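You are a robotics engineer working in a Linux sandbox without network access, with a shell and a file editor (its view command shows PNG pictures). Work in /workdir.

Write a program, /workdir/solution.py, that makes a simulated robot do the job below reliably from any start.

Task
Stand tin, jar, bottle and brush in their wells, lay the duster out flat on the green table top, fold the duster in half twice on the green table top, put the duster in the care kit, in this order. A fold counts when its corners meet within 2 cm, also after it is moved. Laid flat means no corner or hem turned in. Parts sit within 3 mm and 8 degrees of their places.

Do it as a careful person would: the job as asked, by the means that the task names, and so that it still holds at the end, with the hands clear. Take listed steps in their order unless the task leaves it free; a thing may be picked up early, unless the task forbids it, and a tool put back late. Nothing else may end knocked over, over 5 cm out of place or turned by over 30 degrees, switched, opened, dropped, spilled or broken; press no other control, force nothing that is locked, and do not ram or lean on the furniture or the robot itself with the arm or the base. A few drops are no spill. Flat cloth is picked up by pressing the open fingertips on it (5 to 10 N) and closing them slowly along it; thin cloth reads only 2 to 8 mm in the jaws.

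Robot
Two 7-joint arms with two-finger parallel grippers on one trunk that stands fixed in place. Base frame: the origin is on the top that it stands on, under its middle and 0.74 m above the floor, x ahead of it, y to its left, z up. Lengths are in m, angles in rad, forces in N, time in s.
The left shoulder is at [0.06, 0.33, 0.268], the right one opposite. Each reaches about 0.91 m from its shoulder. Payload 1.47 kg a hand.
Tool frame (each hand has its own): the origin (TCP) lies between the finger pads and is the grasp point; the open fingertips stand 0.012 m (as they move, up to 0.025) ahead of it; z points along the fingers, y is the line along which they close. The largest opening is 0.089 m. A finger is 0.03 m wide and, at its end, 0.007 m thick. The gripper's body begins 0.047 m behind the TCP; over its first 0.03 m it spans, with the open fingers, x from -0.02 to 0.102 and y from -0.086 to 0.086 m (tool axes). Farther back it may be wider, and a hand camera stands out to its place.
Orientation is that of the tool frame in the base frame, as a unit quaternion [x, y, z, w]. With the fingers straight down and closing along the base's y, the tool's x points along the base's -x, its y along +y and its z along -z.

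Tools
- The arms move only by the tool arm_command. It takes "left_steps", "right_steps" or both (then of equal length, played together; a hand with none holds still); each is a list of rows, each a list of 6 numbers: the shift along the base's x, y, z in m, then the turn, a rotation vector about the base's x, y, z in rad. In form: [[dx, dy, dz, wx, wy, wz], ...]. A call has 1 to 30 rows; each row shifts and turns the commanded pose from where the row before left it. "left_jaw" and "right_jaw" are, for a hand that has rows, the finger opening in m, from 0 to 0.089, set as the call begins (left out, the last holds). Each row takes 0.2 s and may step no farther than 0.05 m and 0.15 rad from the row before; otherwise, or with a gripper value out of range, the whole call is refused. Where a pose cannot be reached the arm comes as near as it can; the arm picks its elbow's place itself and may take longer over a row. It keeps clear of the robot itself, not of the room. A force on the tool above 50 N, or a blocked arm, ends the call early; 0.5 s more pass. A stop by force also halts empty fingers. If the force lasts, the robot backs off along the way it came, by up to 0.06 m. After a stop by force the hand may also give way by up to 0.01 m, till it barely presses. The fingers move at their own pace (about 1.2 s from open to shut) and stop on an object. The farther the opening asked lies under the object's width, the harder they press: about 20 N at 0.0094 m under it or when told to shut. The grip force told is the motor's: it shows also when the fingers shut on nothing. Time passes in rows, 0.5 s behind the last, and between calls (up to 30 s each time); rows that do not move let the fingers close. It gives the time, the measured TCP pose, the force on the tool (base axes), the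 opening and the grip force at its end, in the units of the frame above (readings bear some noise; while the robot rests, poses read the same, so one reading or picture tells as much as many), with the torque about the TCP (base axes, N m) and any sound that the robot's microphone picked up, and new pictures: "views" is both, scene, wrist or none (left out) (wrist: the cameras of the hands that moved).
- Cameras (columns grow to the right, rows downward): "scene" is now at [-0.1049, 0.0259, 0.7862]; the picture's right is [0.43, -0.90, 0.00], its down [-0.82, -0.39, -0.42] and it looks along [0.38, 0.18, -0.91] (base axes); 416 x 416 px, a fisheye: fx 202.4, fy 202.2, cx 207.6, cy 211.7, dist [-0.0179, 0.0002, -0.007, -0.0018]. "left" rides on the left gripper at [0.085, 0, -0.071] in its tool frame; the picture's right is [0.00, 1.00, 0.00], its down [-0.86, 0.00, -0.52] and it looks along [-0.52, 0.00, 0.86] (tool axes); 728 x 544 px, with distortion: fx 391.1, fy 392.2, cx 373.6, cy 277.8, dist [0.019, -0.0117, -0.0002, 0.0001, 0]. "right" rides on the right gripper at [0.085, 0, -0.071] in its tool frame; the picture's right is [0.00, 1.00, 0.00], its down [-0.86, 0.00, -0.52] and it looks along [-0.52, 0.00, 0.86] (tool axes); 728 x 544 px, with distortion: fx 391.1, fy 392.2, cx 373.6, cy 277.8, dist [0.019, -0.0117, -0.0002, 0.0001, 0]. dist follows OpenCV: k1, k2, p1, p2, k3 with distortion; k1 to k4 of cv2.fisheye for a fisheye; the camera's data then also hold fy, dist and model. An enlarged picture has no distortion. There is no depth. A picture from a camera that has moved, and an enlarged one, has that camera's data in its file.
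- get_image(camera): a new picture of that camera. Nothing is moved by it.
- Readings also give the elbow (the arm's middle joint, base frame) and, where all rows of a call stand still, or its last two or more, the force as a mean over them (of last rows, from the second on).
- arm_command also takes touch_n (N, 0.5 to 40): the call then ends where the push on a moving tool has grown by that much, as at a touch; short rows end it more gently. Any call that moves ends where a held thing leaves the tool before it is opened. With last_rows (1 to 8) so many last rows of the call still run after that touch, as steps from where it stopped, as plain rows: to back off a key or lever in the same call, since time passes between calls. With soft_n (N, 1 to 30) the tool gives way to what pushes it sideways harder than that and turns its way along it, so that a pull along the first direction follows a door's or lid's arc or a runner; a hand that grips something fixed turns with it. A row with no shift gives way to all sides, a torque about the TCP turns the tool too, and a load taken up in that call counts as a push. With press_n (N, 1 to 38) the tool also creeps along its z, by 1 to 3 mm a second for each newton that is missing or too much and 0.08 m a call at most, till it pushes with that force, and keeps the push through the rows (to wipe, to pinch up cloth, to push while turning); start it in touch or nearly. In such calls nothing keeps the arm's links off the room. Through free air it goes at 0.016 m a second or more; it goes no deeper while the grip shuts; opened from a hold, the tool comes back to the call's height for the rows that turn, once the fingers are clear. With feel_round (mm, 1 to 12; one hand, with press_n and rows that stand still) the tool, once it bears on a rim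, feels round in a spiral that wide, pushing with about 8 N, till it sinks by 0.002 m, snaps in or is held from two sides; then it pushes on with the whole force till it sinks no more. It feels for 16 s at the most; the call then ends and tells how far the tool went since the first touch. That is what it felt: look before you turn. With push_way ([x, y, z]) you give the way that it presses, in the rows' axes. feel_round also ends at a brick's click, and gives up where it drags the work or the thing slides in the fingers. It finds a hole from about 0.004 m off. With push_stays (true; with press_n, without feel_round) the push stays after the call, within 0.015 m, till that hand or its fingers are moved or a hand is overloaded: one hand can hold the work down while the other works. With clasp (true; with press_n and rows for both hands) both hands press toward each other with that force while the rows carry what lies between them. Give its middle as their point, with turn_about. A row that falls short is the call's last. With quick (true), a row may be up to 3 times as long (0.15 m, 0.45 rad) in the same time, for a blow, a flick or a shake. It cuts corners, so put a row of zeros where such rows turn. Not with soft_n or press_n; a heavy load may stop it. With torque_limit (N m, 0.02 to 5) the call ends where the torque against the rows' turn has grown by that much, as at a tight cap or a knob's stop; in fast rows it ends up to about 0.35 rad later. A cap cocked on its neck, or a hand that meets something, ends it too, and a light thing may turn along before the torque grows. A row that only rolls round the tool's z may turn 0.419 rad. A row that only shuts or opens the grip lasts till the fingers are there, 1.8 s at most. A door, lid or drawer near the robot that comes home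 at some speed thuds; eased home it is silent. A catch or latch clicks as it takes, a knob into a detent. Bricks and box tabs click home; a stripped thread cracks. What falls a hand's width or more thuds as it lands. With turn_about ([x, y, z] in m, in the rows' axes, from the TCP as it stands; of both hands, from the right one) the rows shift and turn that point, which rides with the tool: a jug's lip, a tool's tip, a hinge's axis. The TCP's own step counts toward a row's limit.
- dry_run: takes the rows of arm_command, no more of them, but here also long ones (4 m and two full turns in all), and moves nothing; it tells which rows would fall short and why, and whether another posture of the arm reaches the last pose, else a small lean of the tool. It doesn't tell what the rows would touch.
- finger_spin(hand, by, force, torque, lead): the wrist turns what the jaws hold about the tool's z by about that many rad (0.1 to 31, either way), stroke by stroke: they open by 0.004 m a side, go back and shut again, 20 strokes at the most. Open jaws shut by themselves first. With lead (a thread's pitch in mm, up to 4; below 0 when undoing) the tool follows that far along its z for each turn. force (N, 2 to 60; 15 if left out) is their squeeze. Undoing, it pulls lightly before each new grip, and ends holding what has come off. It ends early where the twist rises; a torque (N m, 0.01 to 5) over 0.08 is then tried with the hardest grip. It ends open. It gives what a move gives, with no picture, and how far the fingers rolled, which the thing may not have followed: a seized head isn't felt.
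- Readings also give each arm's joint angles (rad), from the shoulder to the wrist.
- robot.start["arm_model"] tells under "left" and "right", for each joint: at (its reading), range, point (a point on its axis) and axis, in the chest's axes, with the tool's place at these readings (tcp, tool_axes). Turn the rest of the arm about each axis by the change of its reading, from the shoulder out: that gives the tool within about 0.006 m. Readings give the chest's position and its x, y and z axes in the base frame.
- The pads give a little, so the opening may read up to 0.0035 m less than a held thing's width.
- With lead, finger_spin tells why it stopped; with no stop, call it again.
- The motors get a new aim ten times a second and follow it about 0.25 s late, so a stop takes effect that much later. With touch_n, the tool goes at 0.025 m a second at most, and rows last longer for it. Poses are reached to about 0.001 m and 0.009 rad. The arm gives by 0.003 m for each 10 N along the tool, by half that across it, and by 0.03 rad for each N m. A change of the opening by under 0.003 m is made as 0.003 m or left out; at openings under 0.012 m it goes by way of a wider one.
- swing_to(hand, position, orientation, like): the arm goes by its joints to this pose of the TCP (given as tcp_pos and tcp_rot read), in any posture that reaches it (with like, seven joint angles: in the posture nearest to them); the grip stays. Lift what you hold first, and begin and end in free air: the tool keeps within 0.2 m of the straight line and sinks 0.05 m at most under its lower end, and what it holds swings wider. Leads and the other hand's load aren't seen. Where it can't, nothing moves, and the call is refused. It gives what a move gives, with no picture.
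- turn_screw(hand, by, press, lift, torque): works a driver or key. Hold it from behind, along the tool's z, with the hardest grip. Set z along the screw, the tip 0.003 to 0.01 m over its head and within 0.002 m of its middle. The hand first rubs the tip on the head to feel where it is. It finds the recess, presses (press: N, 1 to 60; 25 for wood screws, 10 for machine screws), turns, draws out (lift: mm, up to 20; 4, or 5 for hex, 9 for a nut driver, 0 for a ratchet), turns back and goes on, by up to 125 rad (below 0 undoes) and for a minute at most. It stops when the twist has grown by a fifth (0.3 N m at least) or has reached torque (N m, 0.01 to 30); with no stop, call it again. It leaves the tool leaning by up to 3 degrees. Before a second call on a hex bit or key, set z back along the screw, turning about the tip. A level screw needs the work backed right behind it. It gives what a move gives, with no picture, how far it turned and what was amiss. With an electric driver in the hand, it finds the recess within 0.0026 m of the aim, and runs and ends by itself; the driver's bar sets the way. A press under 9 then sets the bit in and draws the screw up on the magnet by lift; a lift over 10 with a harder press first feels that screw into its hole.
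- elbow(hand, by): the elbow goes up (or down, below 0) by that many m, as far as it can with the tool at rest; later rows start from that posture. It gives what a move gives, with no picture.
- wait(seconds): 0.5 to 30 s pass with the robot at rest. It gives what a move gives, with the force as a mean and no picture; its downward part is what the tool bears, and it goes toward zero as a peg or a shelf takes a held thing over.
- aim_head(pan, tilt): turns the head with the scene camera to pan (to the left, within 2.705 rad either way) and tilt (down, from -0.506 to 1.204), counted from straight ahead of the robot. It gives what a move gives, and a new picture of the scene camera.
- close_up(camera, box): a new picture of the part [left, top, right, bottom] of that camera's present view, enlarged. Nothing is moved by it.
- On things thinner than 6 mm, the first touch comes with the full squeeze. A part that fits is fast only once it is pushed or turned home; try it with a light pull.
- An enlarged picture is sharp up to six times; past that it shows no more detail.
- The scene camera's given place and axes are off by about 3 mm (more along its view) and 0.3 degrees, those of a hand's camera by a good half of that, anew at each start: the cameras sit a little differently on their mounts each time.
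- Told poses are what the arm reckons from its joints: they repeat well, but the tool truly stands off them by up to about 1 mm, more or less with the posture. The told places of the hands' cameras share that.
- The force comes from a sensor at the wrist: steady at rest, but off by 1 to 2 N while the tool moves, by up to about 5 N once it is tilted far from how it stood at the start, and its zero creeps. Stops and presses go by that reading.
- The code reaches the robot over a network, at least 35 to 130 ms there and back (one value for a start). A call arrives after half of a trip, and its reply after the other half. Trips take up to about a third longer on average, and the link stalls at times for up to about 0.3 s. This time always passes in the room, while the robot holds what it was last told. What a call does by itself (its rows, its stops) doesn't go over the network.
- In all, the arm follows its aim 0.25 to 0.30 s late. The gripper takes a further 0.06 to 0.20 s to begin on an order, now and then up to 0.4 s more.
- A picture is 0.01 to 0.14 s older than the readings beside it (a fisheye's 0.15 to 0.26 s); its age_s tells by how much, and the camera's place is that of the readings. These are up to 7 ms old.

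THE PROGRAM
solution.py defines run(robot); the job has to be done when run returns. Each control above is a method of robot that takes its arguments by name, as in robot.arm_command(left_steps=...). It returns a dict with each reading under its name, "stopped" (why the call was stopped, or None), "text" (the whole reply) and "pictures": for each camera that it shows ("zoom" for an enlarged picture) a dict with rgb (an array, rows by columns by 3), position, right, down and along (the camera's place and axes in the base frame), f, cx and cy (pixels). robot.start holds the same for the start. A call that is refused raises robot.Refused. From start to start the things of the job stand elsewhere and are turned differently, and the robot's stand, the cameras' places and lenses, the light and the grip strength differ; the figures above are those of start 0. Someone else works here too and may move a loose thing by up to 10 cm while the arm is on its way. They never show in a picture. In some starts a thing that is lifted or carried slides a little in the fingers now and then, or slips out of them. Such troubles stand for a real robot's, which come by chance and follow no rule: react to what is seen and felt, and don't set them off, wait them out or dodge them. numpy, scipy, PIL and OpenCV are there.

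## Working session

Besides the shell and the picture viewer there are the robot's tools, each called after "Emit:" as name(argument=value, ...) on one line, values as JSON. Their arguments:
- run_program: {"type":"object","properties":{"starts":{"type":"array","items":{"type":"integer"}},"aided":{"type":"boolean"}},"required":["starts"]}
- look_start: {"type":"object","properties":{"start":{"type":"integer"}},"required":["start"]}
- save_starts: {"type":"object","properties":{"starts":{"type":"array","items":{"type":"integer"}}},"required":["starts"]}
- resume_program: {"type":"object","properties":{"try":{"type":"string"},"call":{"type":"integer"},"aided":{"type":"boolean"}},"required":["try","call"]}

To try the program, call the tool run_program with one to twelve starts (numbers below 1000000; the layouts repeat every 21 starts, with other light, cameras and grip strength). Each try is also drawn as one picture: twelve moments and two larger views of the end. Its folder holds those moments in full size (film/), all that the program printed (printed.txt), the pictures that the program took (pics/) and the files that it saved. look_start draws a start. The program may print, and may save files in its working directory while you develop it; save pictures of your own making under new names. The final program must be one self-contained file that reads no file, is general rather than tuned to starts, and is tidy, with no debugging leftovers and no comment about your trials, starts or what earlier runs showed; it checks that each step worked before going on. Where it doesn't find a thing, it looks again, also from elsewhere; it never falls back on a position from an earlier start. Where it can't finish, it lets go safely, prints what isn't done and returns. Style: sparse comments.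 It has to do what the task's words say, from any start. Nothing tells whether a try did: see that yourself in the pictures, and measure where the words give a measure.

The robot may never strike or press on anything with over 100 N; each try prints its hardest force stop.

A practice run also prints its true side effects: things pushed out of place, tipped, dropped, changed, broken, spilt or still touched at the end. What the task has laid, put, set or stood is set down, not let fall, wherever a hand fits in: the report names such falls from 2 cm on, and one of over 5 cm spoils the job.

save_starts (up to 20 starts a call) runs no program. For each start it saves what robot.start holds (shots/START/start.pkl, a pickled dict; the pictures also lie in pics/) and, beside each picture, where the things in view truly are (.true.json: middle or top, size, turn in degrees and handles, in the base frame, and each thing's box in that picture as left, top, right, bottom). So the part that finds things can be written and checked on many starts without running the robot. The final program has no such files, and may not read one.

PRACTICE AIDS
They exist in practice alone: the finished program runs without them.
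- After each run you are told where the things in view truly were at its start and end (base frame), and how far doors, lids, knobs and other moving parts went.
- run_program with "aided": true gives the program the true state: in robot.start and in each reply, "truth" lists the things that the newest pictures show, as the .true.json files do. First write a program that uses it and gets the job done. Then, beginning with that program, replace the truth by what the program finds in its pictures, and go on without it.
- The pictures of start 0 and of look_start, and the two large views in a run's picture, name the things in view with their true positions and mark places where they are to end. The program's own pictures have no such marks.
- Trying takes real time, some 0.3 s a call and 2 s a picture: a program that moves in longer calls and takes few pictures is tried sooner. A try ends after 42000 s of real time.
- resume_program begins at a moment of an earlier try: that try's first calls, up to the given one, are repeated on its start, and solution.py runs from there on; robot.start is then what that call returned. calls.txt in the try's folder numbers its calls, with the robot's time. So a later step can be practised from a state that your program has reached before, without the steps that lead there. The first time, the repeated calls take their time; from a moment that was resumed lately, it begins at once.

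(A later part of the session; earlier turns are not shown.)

View /workdir/runs/123_start9/film.png

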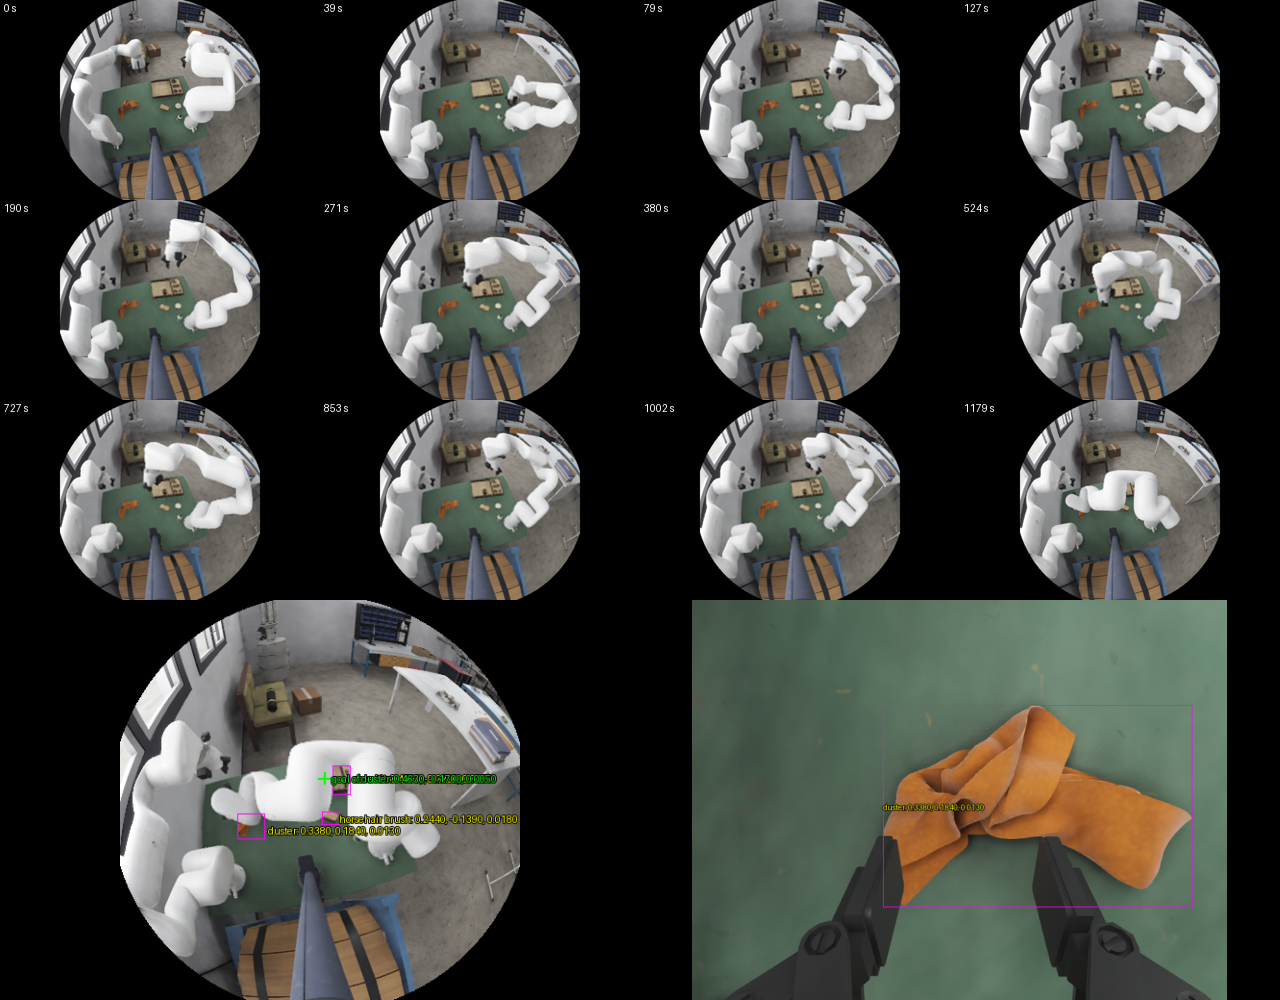

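```bash
cd /workdir && wc -l src/*.py && cat src/10_head.py src/20_arm.py src/30_rig.py
```

```text
   109 src/10_head.py
   142 src/20_arm.py
   280 src/30_rig.py
   175 src/40_view.py
   156 src/45_models.py
   155 src/50_lookout.py
    81 src/55_toppled.py
   364 src/60_items.py
   166 src/65_outline.py
   262 src/70_hands.py
   271 src/80_flatten.py
   223 src/85_fold.py
     7 src/90_run.py
  2391 total
"""Pack a leather care kit: four things into their wells, then the duster laid flat, folded twice and put in."""
import contextlib
import copy
import functools
import itertools

import cv2
import numpy as np
from scipy import ndimage
from scipy.optimize import least_squares
from scipy.spatial.distance import cdist
from scipy.spatial.transform import Rotation

HANDS = ("left", "right")
UP = np.array([0.0, 0.0, 1.0])
STILL = [0.0] * 6


class Retry(Exception):
    """A step went wrong in a way that a new look may mend."""


class GiveUp(Exception):
    """The job cannot be finished."""


def other(hand):
    return "right" if hand == "left" else "left"


def wrap(angle):
    return (angle + np.pi) % (2 * np.pi) - np.pi


def norm(v):
    return float(np.linalg.norm(v))


def unit(v):
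    return np.asarray(v, float) / (np.linalg.norm(v, axis=-1, keepdims=True) + 1e-12)


def heading(angle):
    return np.array([np.cos(angle), np.sin(angle)])


def angle_of(v):
    return float(np.arctan2(v[1], v[0]))


def perp(v):
    v = np.asarray(v)
    return np.stack([-v[..., 1], v[..., 0]], -1)


def cross2(a, b):
    return a[..., 0] * b[..., 1] - a[..., 1] * b[..., 0]


def at(xy, z):
    xy = np.asarray(xy, float)[..., :2]
    return np.concatenate([xy, np.broadcast_to(z, xy.shape[:-1])[..., None]], -1)


def turned(rotvec):
    return cv2.Rodrigues(np.asarray(rotvec, float))[0]


def rotvec_of(R):
    return Rotation.from_matrix(R).as_rotvec()


def placed(points, pose):
    """Points of a thing's own frame, for the thing at pose (x, y, yaw)."""
    points = np.array(points, float)
    points[..., :2] = points[..., :1] * heading(pose[2]) + points[..., 1:2] * perp(heading(pose[2])) + pose[:2]
    return points


def local(points, pose):
    d = np.asarray(points, float)[..., :2] - pose[:2]
    return np.stack([d @ heading(pose[2]), d @ perp(heading(pose[2]))], -1)


def down(yaw, pitch=0.0):
    """Fingers down, the camera's side toward yaw; pitch tips the fingers toward that side."""
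    return turned(yaw * UP) @ turned([0, -pitch, 0]) @ np.diag([1.0, -1.0, -1.0])


def upright(xy, yaw=0.0, z=0.0):
    return at(xy, z), turned(yaw * UP)


def lean(R):
    return float(np.arccos(np.clip(abs(R[2, 2]), 0, 1)))


def compose(a, b):
    return a[0] + a[1] @ b[0], a[1] @ b[1]


def inverse(a):
    return -a[1].T @ a[0], a[1].T


def tip_length(opening):
    return np.sqrt(0.055 ** 2 - (opening / 2 - 0.009) ** 2) - 0.03


# ---------------------------------------------------------------- arms and clearance

def beads(*bars):
    """Spheres (x, y, z, radius) along bars given as (start, end, radius, count)."""
    return np.vstack([np.c_[np.linspace(a, b, n), np.full(n, r)] for a, b, r, n in bars])


def hand_spheres(p, R, opening):
    w, tip = opening / 2, tip_length(opening)
    bars = [((0.045, 0, -0.095), (0.075, 0, -0.078), 0.01, 3), ((0.086, 0, -0.066), (0.086, 0, -0.066), 0.021, 1),
            ((0, -0.02, -0.105), (0, 0.02, -0.105), 0.04, 2)]
    for s in (-1, 1):
        bars += [((-0.011, s * (w + 0.003), tip - 0.004), (0.011, s * (w + 0.003), tip - 0.004), 0.004, 4),
                 ((-0.008, s * (w + 0.006), tip - 0.02), (0.008, s * (w + 0.006), tip - 0.02), 0.008, 2),
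                 ((0, s * (w + 0.012), tip - 0.04), (0, s * (w + 0.024), tip - 0.064), 0.015, 3),
                 ((0, s * (w / 2 + 0.044), -0.068), (0, s * 0.045, -0.09), 0.018, 2)]
    s = beads(*bars)
    s[:, :3] = s[:, :3] @ R.T + p
    return s


TRUNK = beads(((0, 0, 0.03), (0, 0, 0.09), 0.05, 3), ((0.04, 0, 0.12), (0.04, 0, 0.12), 0.035, 1),
              ((-0.005, 0, 0.13), (-0.11, 0, 0.76), 0.028, 18))
ARM_BEADS = 27
LENS = np.array([0.085, 0.0, -0.071])


def gap(a, b):
    return float((cdist(a[:, :3], b[:, :3]) - a[:, 3:] - b[:, 3]).min()) if len(a) and len(b) else 1.0


class Arm:
    def __init__(self, model, chest):
        self.q0, self.limits = np.array(model["at"]), np.array(model["range"])
        self.points, self.axes = np.array(model["point"]) + chest, unit(model["axis"])
        self.tcp = np.array(model["tcp"]) + chest
        self.tool = Rotation.from_matrix(np.array(model["tool_axes"]).T).as_matrix()
        self.shoulder = self.points[1]
        self.side = np.sign(self.shoulder[1])

    def fk(self, q):
        R, t, P, A = np.eye(3), np.zeros(3), np.empty((7, 3)), np.empty((7, 3))
        for i in range(7):
            P[i], A[i] = R @ self.points[i] + t, R @ self.axes[i]
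            R = R @ turned(self.axes[i] * (q[i] - self.q0[i]))
            t = P[i] - R @ self.points[i]
        return R @ self.tcp + t, R @ self.tool, P, A

    def bearing(self, p):
        return angle_of(np.asarray(p)[:2] - self.shoulder[:2])

    def reach(self, p):
        return norm(np.asarray(p)[:2] - self.shoulder[:2])

    def converge(self, q, p, R, swivel=None, rounds=6):
        """Least joint motion from q to the pose; with swivel, the elbow leans that far toward the trunk."""
        for _ in range(rounds):
            p0, R0, P, A = self.fk(q)
            J = np.vstack([np.cross(A, p0 - P).T, 0.3 * A.T])
            e = np.r_[p - p0, 0.3 * cv2.Rodrigues(R @ R0.T)[0].ravel()]
            if swivel is not None:
                ahead = unit(P[5] - P[1])
                normal = turned(self.side * swivel * ahead) @ unit(np.cross(UP, ahead))
                J = np.vstack([J, 0.3 * (np.cross(A, P[3] - P) @ normal) * (np.arange(7) < 3)])
                e = np.r_[e, -0.2 * normal @ (P[3] - P[1])]
            if norm(e) < 3e-4:
                return q
            dq = J.T @ np.linalg.solve(J @ J.T + 1e-5 * np.eye(len(e)), e)
            q = q + dq * min(1.0, 0.4 / np.abs(dq).max())
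        return None

    def posture(self, p, R, swivel):
        """Elbow-up joint angles for a pose, or None."""
        wrist = p - 0.247 * R[:, 2]
        far = np.clip(self.reach(wrist) / 0.65, 0, 1)
        q = np.array([-self.side * self.bearing(wrist), 1.6 * far ** 2 - 0.7, 0.0, 2.9 - 1.7 * far, 0.0, 1.0, 0.0])
        q[6] = rotvec_of(self.fk(q)[1].T @ R)[2] * np.sign(self.axes[6] @ self.tool[:, 2])
        q = self.converge(q, p, R, swivel, 30)
        if q is None:
            return None
        q = np.r_[wrap(q[:3]), q[3], wrap(q[4]), q[5], wrap(q[6])]
        flipped = np.r_[wrap(q[0] + np.pi), -q[1], wrap(q[2] + np.pi), q[3:]]
        return min((q, flipped), key=lambda v: abs(v[0]) + abs(v[2]))

    def swivel(self, q):
        P = self.fk(q)[2]
        ahead = unit(P[5] - P[1])
        aside = unit(np.cross(UP, ahead))
        return self.side * np.arctan2((P[1] - P[3]) @ aside, (P[3] - P[1]) @ np.cross(ahead, aside))

    def tucked(self, q):
        """The left elbow can swing out to the wall or in to the trunk: a posture nearer the middle, or None."""
        swivel = self.swivel(q) if self.side > 0 else 0.0
        if abs(q[1]) < 0.4 and swivel > (0.15 if q[3] < 2.85 else 0.35):
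            return self.converge(q, *self.fk(q)[:2], swivel + 0.2 + 0.7 * (0.4 - abs(q[1])), 20)
        if swivel > 0.7 and gap(self.spheres(q, 0.0)[0][5:], TRUNK) < 0.052:
            return self.converge(q, *self.fk(q)[:2], swivel - 0.18, 20)

    def advance(self, q, p, R):
        tucked = self.tucked(q)
        return self.converge(q if tucked is None else tucked, p, R)

    def slack(self, q):
        return float(min((q - self.limits[:, 0]).min(), (self.limits[:, 1] - q).min(), q[3] - 0.5, 3.13 - q[3]))

    def spheres(self, q, opening):
        """Spheres of the upper arm, of the forearm and of the hand."""
        p, R, P, A = self.fk(q)
        S, E, W = P[1], P[3], P[5]
        up, fore = unit(P[2] - S), A[4] * np.sign(A[4] @ (W - E))
        s, e, bend = -0.095 * self.side * A[1], 0.095 * self.side * A[3], W - 0.26 * fore
        upper = beads((at(S, 0.04), S, 0.048, 6), (S + s, S + s + 0.11 * up, 0.046, 3),
                      (S + 0.13 * up, E, 0.048, 4), (E + e / 2, E + e, 0.046, 2))
        lower = beads((bend + e, bend, 0.045, 3), (W - 0.2 * fore, W, 0.044, 5),
                      (P[6] - 0.09 * R[:, 2], P[6] + 0.02 * R[:, 2], 0.041, 4))
        return upper, lower, hand_spheres(p, R, opening)


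def line(start, *stops, step=0.04, turn=0.13, long_way=False, least=1):
    """Poses along straight legs, without the start; long_way turns the other way about the vertical."""
    poses, (p0, R0) = [], start
    for p, R in stops:
        yaw = wrap(angle_of(R[:, 1]) - angle_of(R0[:, 1]))
        if long_way and abs(yaw) > 0.5:
            yaw -= 2 * np.pi * np.sign(yaw)
        rest = rotvec_of(turned(-yaw * UP) @ R @ R0.T)
        n = int(max(least, np.ceil(norm(p - p0) / step), np.ceil((np.hypot(yaw, norm(rest)) + abs(rest[2])) / turn)))
        poses += [(p0 + (p - p0) * t, turned(yaw * t * UP) @ turned(rest * t) @ R0) for t in np.arange(1, n + 1) / n]
        p0, R0 = p, R
    return poses


def together(start, *stops, **pace):
    """Paths of equal length for the hands of these {hand: pose} stops."""
    paths = {hand: [] for hand in start}
    for a, b in zip((start,) + stops, stops):
        count = max(len(line(a[hand], b[hand], **pace)) for hand in start)
        for hand in start:
            paths[hand] += line(a[hand], b[hand], least=count, **pace)
    return paths


KIT_HALF, KIT_TOP = np.array([0.1525, 0.102]), 0.03
TRAY, TRAY_HALF, TRAY_FLOOR = np.array([0.0505, 0.0]), np.array([0.095, 0.095]), 0.005
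INSERT, INSERT_HALF, INSERT_TOP = np.array([-0.0985, 0.0]), np.array([0.047, 0.095]), 0.024
WELL_FLOOR, WELL_PLAY = 0.012, 0.00075


class Rig:
    """The robot, with what is known of the room and moves that keep clear of it."""

    def __init__(self, robot):
        self.robot, self.state = robot, dict(robot.start)
        chest = np.array(self.state["chest position"])
        self.arms = {h: Arm(self.state["arm_model"][h], chest) for h in HANDS}
        self.aims = {hand: self.pose(hand) for hand in HANDS}
        self.table, self.edges = None, []
        self.kit, self.berth, self.leeway = None, 0.0, 0.0
        self.things = {}

    def call(self, name, **arguments):
        reply = getattr(self.robot, name)(**arguments)
        self.state.update(reply)
        if "clock" in reply:
            for hand in HANDS:
                self.follow(hand, reply.get("stopped") or "press_n" in arguments)
        if "passed its limit" in reply["text"]:
            hand = "left" if "(left hand)" in reply["text"] else "right"
            self.things[f"bump {len(self.things)}"] = hand_spheres(*self.pose(hand), self.opening(hand))
            raise Retry(f"the {hand} hand met something")
        if "was blocked" in reply["text"]:
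            raise Retry("an arm was blocked")
        return reply

    def follow(self, hand, lost):
        """Rows add to the commanded pose, and the readings scatter round it: keep a mean."""
        (p, R), (now, S) = self.aims[hand], self.pose(hand)
        turn = rotvec_of(S @ R.T)
        share = 1.0 if lost or norm(now - p) > 0.0025 or norm(turn) > 0.02 else 0.25
        self.aims[hand] = p + share * (now - p), turned(share * turn) @ R

    def pose(self, hand):
        return np.array(self.state[hand + "_tcp_pos"]), Rotation.from_quat(self.state[hand + "_tcp_rot"]).as_matrix()

    def joints(self, hand):
        return np.array(self.state[hand + "_joint angles"])

    def opening(self, hand):
        return self.state[hand + "_opening"]

    def force(self, hand):
        return np.array(self.state[hand + "_contact_force"])

    @property
    def edge(self):
        """Where the table top ends, ahead."""
        return np.median(self.edges[-3:]) if self.edges else self.table[1] + 0.004

    def ground(self, s):
        """Height of what lies under each sphere."""
        if self.kit is None:
            return np.zeros(len(s))
        where, r = local(s, self.kit), s[:, 3:]
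        height = np.where((np.abs(where) < KIT_HALF + r + self.berth).all(1), KIT_TOP, 0.0)
        height[(np.abs(where - TRAY) < TRAY_HALF - r).all(1)] = TRAY_FLOOR
        height[(np.abs(where - INSERT) < INSERT_HALF - r).all(1)] = INSERT_TOP
        return np.where(s[:, 0] - s[:, 3] > self.edge, -0.1, height)

    def room(self, hand, q, opening, partner=None, ignore=None):
        """Spare clearance of a posture, below zero where it is too near to anything."""
        arm = self.arms[hand]
        upper, lower, tool = arm.spheres(q, opening)
        if partner is None:
            partner = self.body(other(hand))
        moving = np.vstack([upper[5:], lower, tool])
        things = [s for name, s in self.things.items() if name != ignore]
        wide = min(self.table[3] - 0.005 - (moving[:, 1] + moving[:, 3]).max(),
                   gap(moving, TRUNK) - 0.015, gap(upper[5:], TRUNK) - 0.032, gap(moving, partner) - 0.01,
                   gap(tool, partner[:ARM_BEADS]) - 0.035, gap(moving[:-len(tool)], partner[ARM_BEADS:]) - 0.035,
                   gap(np.vstack([lower[3:], tool]), upper[:9]) - 0.01)
        return min(wide + self.leeway, (arm.slack(q) - 0.04) / 10,
                   (tool[:, :2] - tool[:, 3:] - [-0.06, min(self.table[2], -0.4) - 0.11]).min(),
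                   self.table[1] + 0.18 - (tool[:, 0] + tool[:, 3]).max(),
                   gap(tool, np.vstack(things)) - 0.004 if things else 1.0,
                   (tool[:, 2] - tool[:, 3] * 0.9 - self.ground(tool)).min() + 0.002,
                   (lower[:, 2] - lower[:, 3] - self.ground(lower)).min() - 0.025)

    def body(self, hand, q=None, opening=None):
        return np.vstack(self.arms[hand].spheres(self.joints(hand) if q is None else q,
                                                 self.opening(hand) if opening is None else opening))

    def trace(self, hand, q, poses, opening, partner=None, ignore=None):
        """The postures along a path, or None if one is out of reach or too near to something."""
        partner = self.body(other(hand)) if partner is None else partner
        floor, postures = min(0.0, self.room(hand, q, opening, partner, ignore) - 0.001), []
        for p, R in poses:
            q = self.arms[hand].advance(q, p, R)
            if q is None or self.room(hand, q, opening, partner, ignore) < floor:
                return None
            postures.append(q)
        return postures

    def trace_both(self, paths, start=None, opening=None, strict=False, give=0.0):
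        """The postures at the end of paths played together, or None."""
        def room():
            return min(self.room(hand, q[hand], opening or self.opening(hand), self.body(other(hand), q[other(hand)], opening))
                       for hand in paths)

        q = {hand: self.joints(hand) for hand in HANDS} | (start or {})
        floor = 0.0 if strict else min(-give, room() - 0.001)
        for poses in zip(*paths.values()):
            for hand, pose in zip(paths, poses):
                q[hand] = self.arms[hand].advance(q[hand], *pose)
                if q[hand] is None:
                    return None
            if room() < floor:
                return None
        return q

    def postures(self, hand, p, R, opening, partner=None, ignore=None):
        for swivel in (0.8, 1.0, 0.55, 0.3, 0.0, -0.3) if hand == "left" else (0.0, -0.35, 0.35, -0.7, 0.7):
            q = self.arms[hand].posture(p, R, swivel)
            if q is None:
                return
            if self.room(hand, q, opening, partner, ignore) >= 0:
                yield q

    def set_elbow(self, hand, q):
        now, wanted = (self.arms[hand].fk(v)[2][3, 2] for v in (self.joints(hand), q))
        self.call("elbow", hand=hand, by=float(wanted - now))

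    def rows_ahead(self, path):
        """Tuck the left elbow in if need be; gives how many poses of its path it can follow before it needs that again."""
        arm, q = self.arms["left"], self.joints("left")
        tucked = arm.tucked(q)
        if tucked is not None and self.room("left", tucked, self.opening("left")) > -0.01:
            self.set_elbow("left", tucked)
            q = self.joints("left")
        limit, slack = max(self.table[3], self.leftmost(q) + 0.002), min(-0.01, arm.slack(q) - 0.02)
        for count, pose in enumerate(path, 1):
            q = arm.converge(q, *pose)
            if q is None or self.leftmost(q) > limit or arm.slack(q) < slack:
                if count == 1:
                    raise Retry("the left arm could meet the wall")
                return count - 1
            if arm.tucked(q) is not None:
                return count
        return len(path)

    def leftmost(self, q):
        spheres = self.body("left", q)[5:ARM_BEADS]
        return (spheres[:, 1] + spheres[:, 3]).max()

    def glide(self, paths, jaws=None, **options):
        """Follow poses with one hand or both; the paths are of equal length."""
        stops = [dict(zip(paths, poses)) for poses in zip(*paths.values())]
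        paths = together({hand: self.aims[hand] for hand in paths}, *stops, step=0.049, turn=0.148)
        while True:
            count = self.rows_ahead(paths["left"][:30]) if "left" in paths else 30
            arguments = {hand + "_jaw": float(w) for hand, w in (jaws or {}).items()}
            for hand, path in paths.items():
                chain = [self.aims[hand]] + path[:count]
                rows = np.array([np.r_[b[0] - a[0], rotvec_of(b[1] @ a[1].T)] for a, b in zip(chain, chain[1:])])
                rows[0] /= max(1.0, norm(rows[0, :3]) / 0.0495, norm(rows[0, 3:]) / 0.149)
                arguments[hand + "_steps"], self.aims[hand] = rows.tolist(), chain[-1]
            reply = self.call("arm_command", **arguments, **options)
            paths, jaws = {hand: path[count:] for hand, path in paths.items()}, None
            if reply["stopped"] or not all(paths.values()):
                return reply

    def move(self, hand, p, R=None, step=0.04, jaw=None, **options):
        start = self.aims[hand]
        path = line(start, (np.asarray(p, float), start[1] if R is None else R), step=step)
        return self.glide({hand: path}, None if jaw is None else {hand: jaw}, **options)

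    def shift(self, hand, by, **options):
        return self.move(hand, self.aims[hand][0] + by, **options)

    def set_jaws(self, jaws, rows=1, **options):
        arguments = {hand + "_steps": [STILL] * rows for hand in jaws}
        return self.call("arm_command", **arguments, **{hand + "_jaw": float(w) for hand, w in jaws.items()}, **options)

    def arrived(self, hand, p, R, within=0.006):
        now = self.pose(hand)
        return norm(now[0] - p) < within and norm(rotvec_of(now[1] @ R.T)) < 0.06

    def eased(self, leeway, function, *arguments):
        """Call a function with this much less clearance asked for."""
        self.leeway += leeway
        try:
            return function(*arguments)
        finally:
            self.leeway -= leeway

    def travel(self, hand, p, R, jaw=None, suits=lambda q: True):
        """Take an empty hand to a pose, in a posture that suits what is to follow. False if there is no way."""
        def go(*goal):
            return self.go_straight(hand, *goal) or self.go_by_joints(hand, *goal)

        def squeeze(*goal):
            return self.eased(0.01, go, *goal)

        arm, goal = self.arms[hand], (np.asarray(p, float), R, jaw, suits)
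        if go(*goal):
            return True
        if not any(suits(q) for q in self.postures(hand, *goal[:2], jaw or self.opening(hand))):
            return False
        hubs = [(at(arm.shoulder[:2] + 0.36 * heading(way), 0.25), down(way)) for way in (arm.bearing(p), -0.2 * arm.side)]
        return (self.get_clear(hand) and go(*goal) or any(go(*hub) and go(*goal) for hub in hubs)
                or squeeze(*goal) or any(squeeze(*hub) and squeeze(*goal) for hub in hubs))

    def get_clear(self, hand):
        """Ease a cramped arm away from what it is near, by small moves. False if none was needed or found."""
        def room(q):
            return -1.0 if q is None else self.room(hand, q, self.opening(hand)) + 0.002 * min(arm.slack(q), 0.4)

        arm, moved = self.arms[hand], False
        for _ in range(6):
            (p, R), q = self.aims[hand], self.joints(hand)
            steps = [(p + 0.02 * unit(way), R) for way in itertools.product((-1, 0, 1), (-1, 0, 1), (0, 1)) if any(way)]
            step = max(steps + [(p, turned(yaw * UP) @ R) for yaw in (-0.25, 0.25)],
                       key=lambda pose: room(arm.converge(q, *pose)) + 0.05 * pose[0][2])
            raised = arm.converge(q, p, R, arm.swivel(q) - np.clip(arm.swivel(q), -0.2, 0.2), 20) if abs(arm.swivel(q)) > 0.35 else q
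            gains = [room(v) - room(q) for v in (arm.converge(q, *step), raised)]
            if room(q) > 0.02 or max(gains) < 0.001:
                break
            moved = True
            if gains[0] > gains[1]:
                self.move(hand, *step)
            else:
                self.set_elbow(hand, raised)
        return moved

    def go_straight(self, hand, p, R, jaw=None, suits=lambda q: True):
        start, opening = self.pose(hand), max(self.opening(hand), jaw or 0.0)
        near = norm(start[0][:2] - p[:2]) < 0.03 and norm(rotvec_of(R @ start[1].T)) < 0.4
        for level, long_way in itertools.product((0.0,) * near + (0.14, 0.22), (False, True)):
            top = max(level, min(start[0][2], p[2]))
            stops = [(at(start[0], top), start[1])] * bool(start[0][2] < top - 0.005)
            stops += [(at(p, top), R)] * bool(p[2] < top - 0.005)
            path = line(start, *stops, (p, R), long_way=long_way)
            postures = self.trace(hand, self.joints(hand), path, opening)
            if postures and self.room(hand, postures[-1], jaw or opening) >= 0 and suits(postures[-1]):
                self.glide({hand: path}, None if jaw is None else {hand: jaw})
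                return self.arrived(hand, p, R) and self.eased(0.004, suits, self.joints(hand))
        return False

    def go_by_joints(self, hand, p, R, jaw=None, suits=lambda q: True):
        opening = jaw or self.opening(hand)
        for level in (0.17, 0.24, 0.32):
            top = (at(p, max(p[2], level)), R)
            descent = line(top, (p, R))
            for q in self.postures(hand, *top, opening):
                postures = self.trace(hand, q, descent, opening)
                if postures and suits(postures[-1]) and self.swing(hand, q, *top, level):
                    if self.trace(hand, self.joints(hand), descent, opening):
                        self.move(hand, p, R, jaw=jaw)
                        return self.arrived(hand, p, R) and self.eased(0.004, suits, self.joints(hand))
        return False

    def swing(self, hand, goal, p, R, level):
        start, opening, partner = self.pose(hand), self.opening(hand), self.body(other(hand))
        rise = line(start, (at(start[0], max(start[0][2], level)), start[1]))
        postures = self.trace(hand, self.joints(hand), rise, opening)
        if not postures:
            return False
        q, arm = postures[-1], self.arms[hand]
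        floor = min(0.0, self.room(hand, q, opening) - 0.002)
        for t in np.linspace(0, 1, 14):
            between = q + t * (goal - q)
            if self.room(hand, between, opening, partner) < floor or arm.fk(between)[0][2] < 0.13:
                return False
        if start[0][2] < level - 0.005:
            self.glide({hand: rise})
        try:
            self.call("swing_to", hand=hand, position=p.tolist(), like=goal.tolist(),
                      orientation=Rotation.from_matrix(R).as_quat().tolist())
        except self.robot.Refused:
            return False
        return self.arrived(hand, p, R)
```

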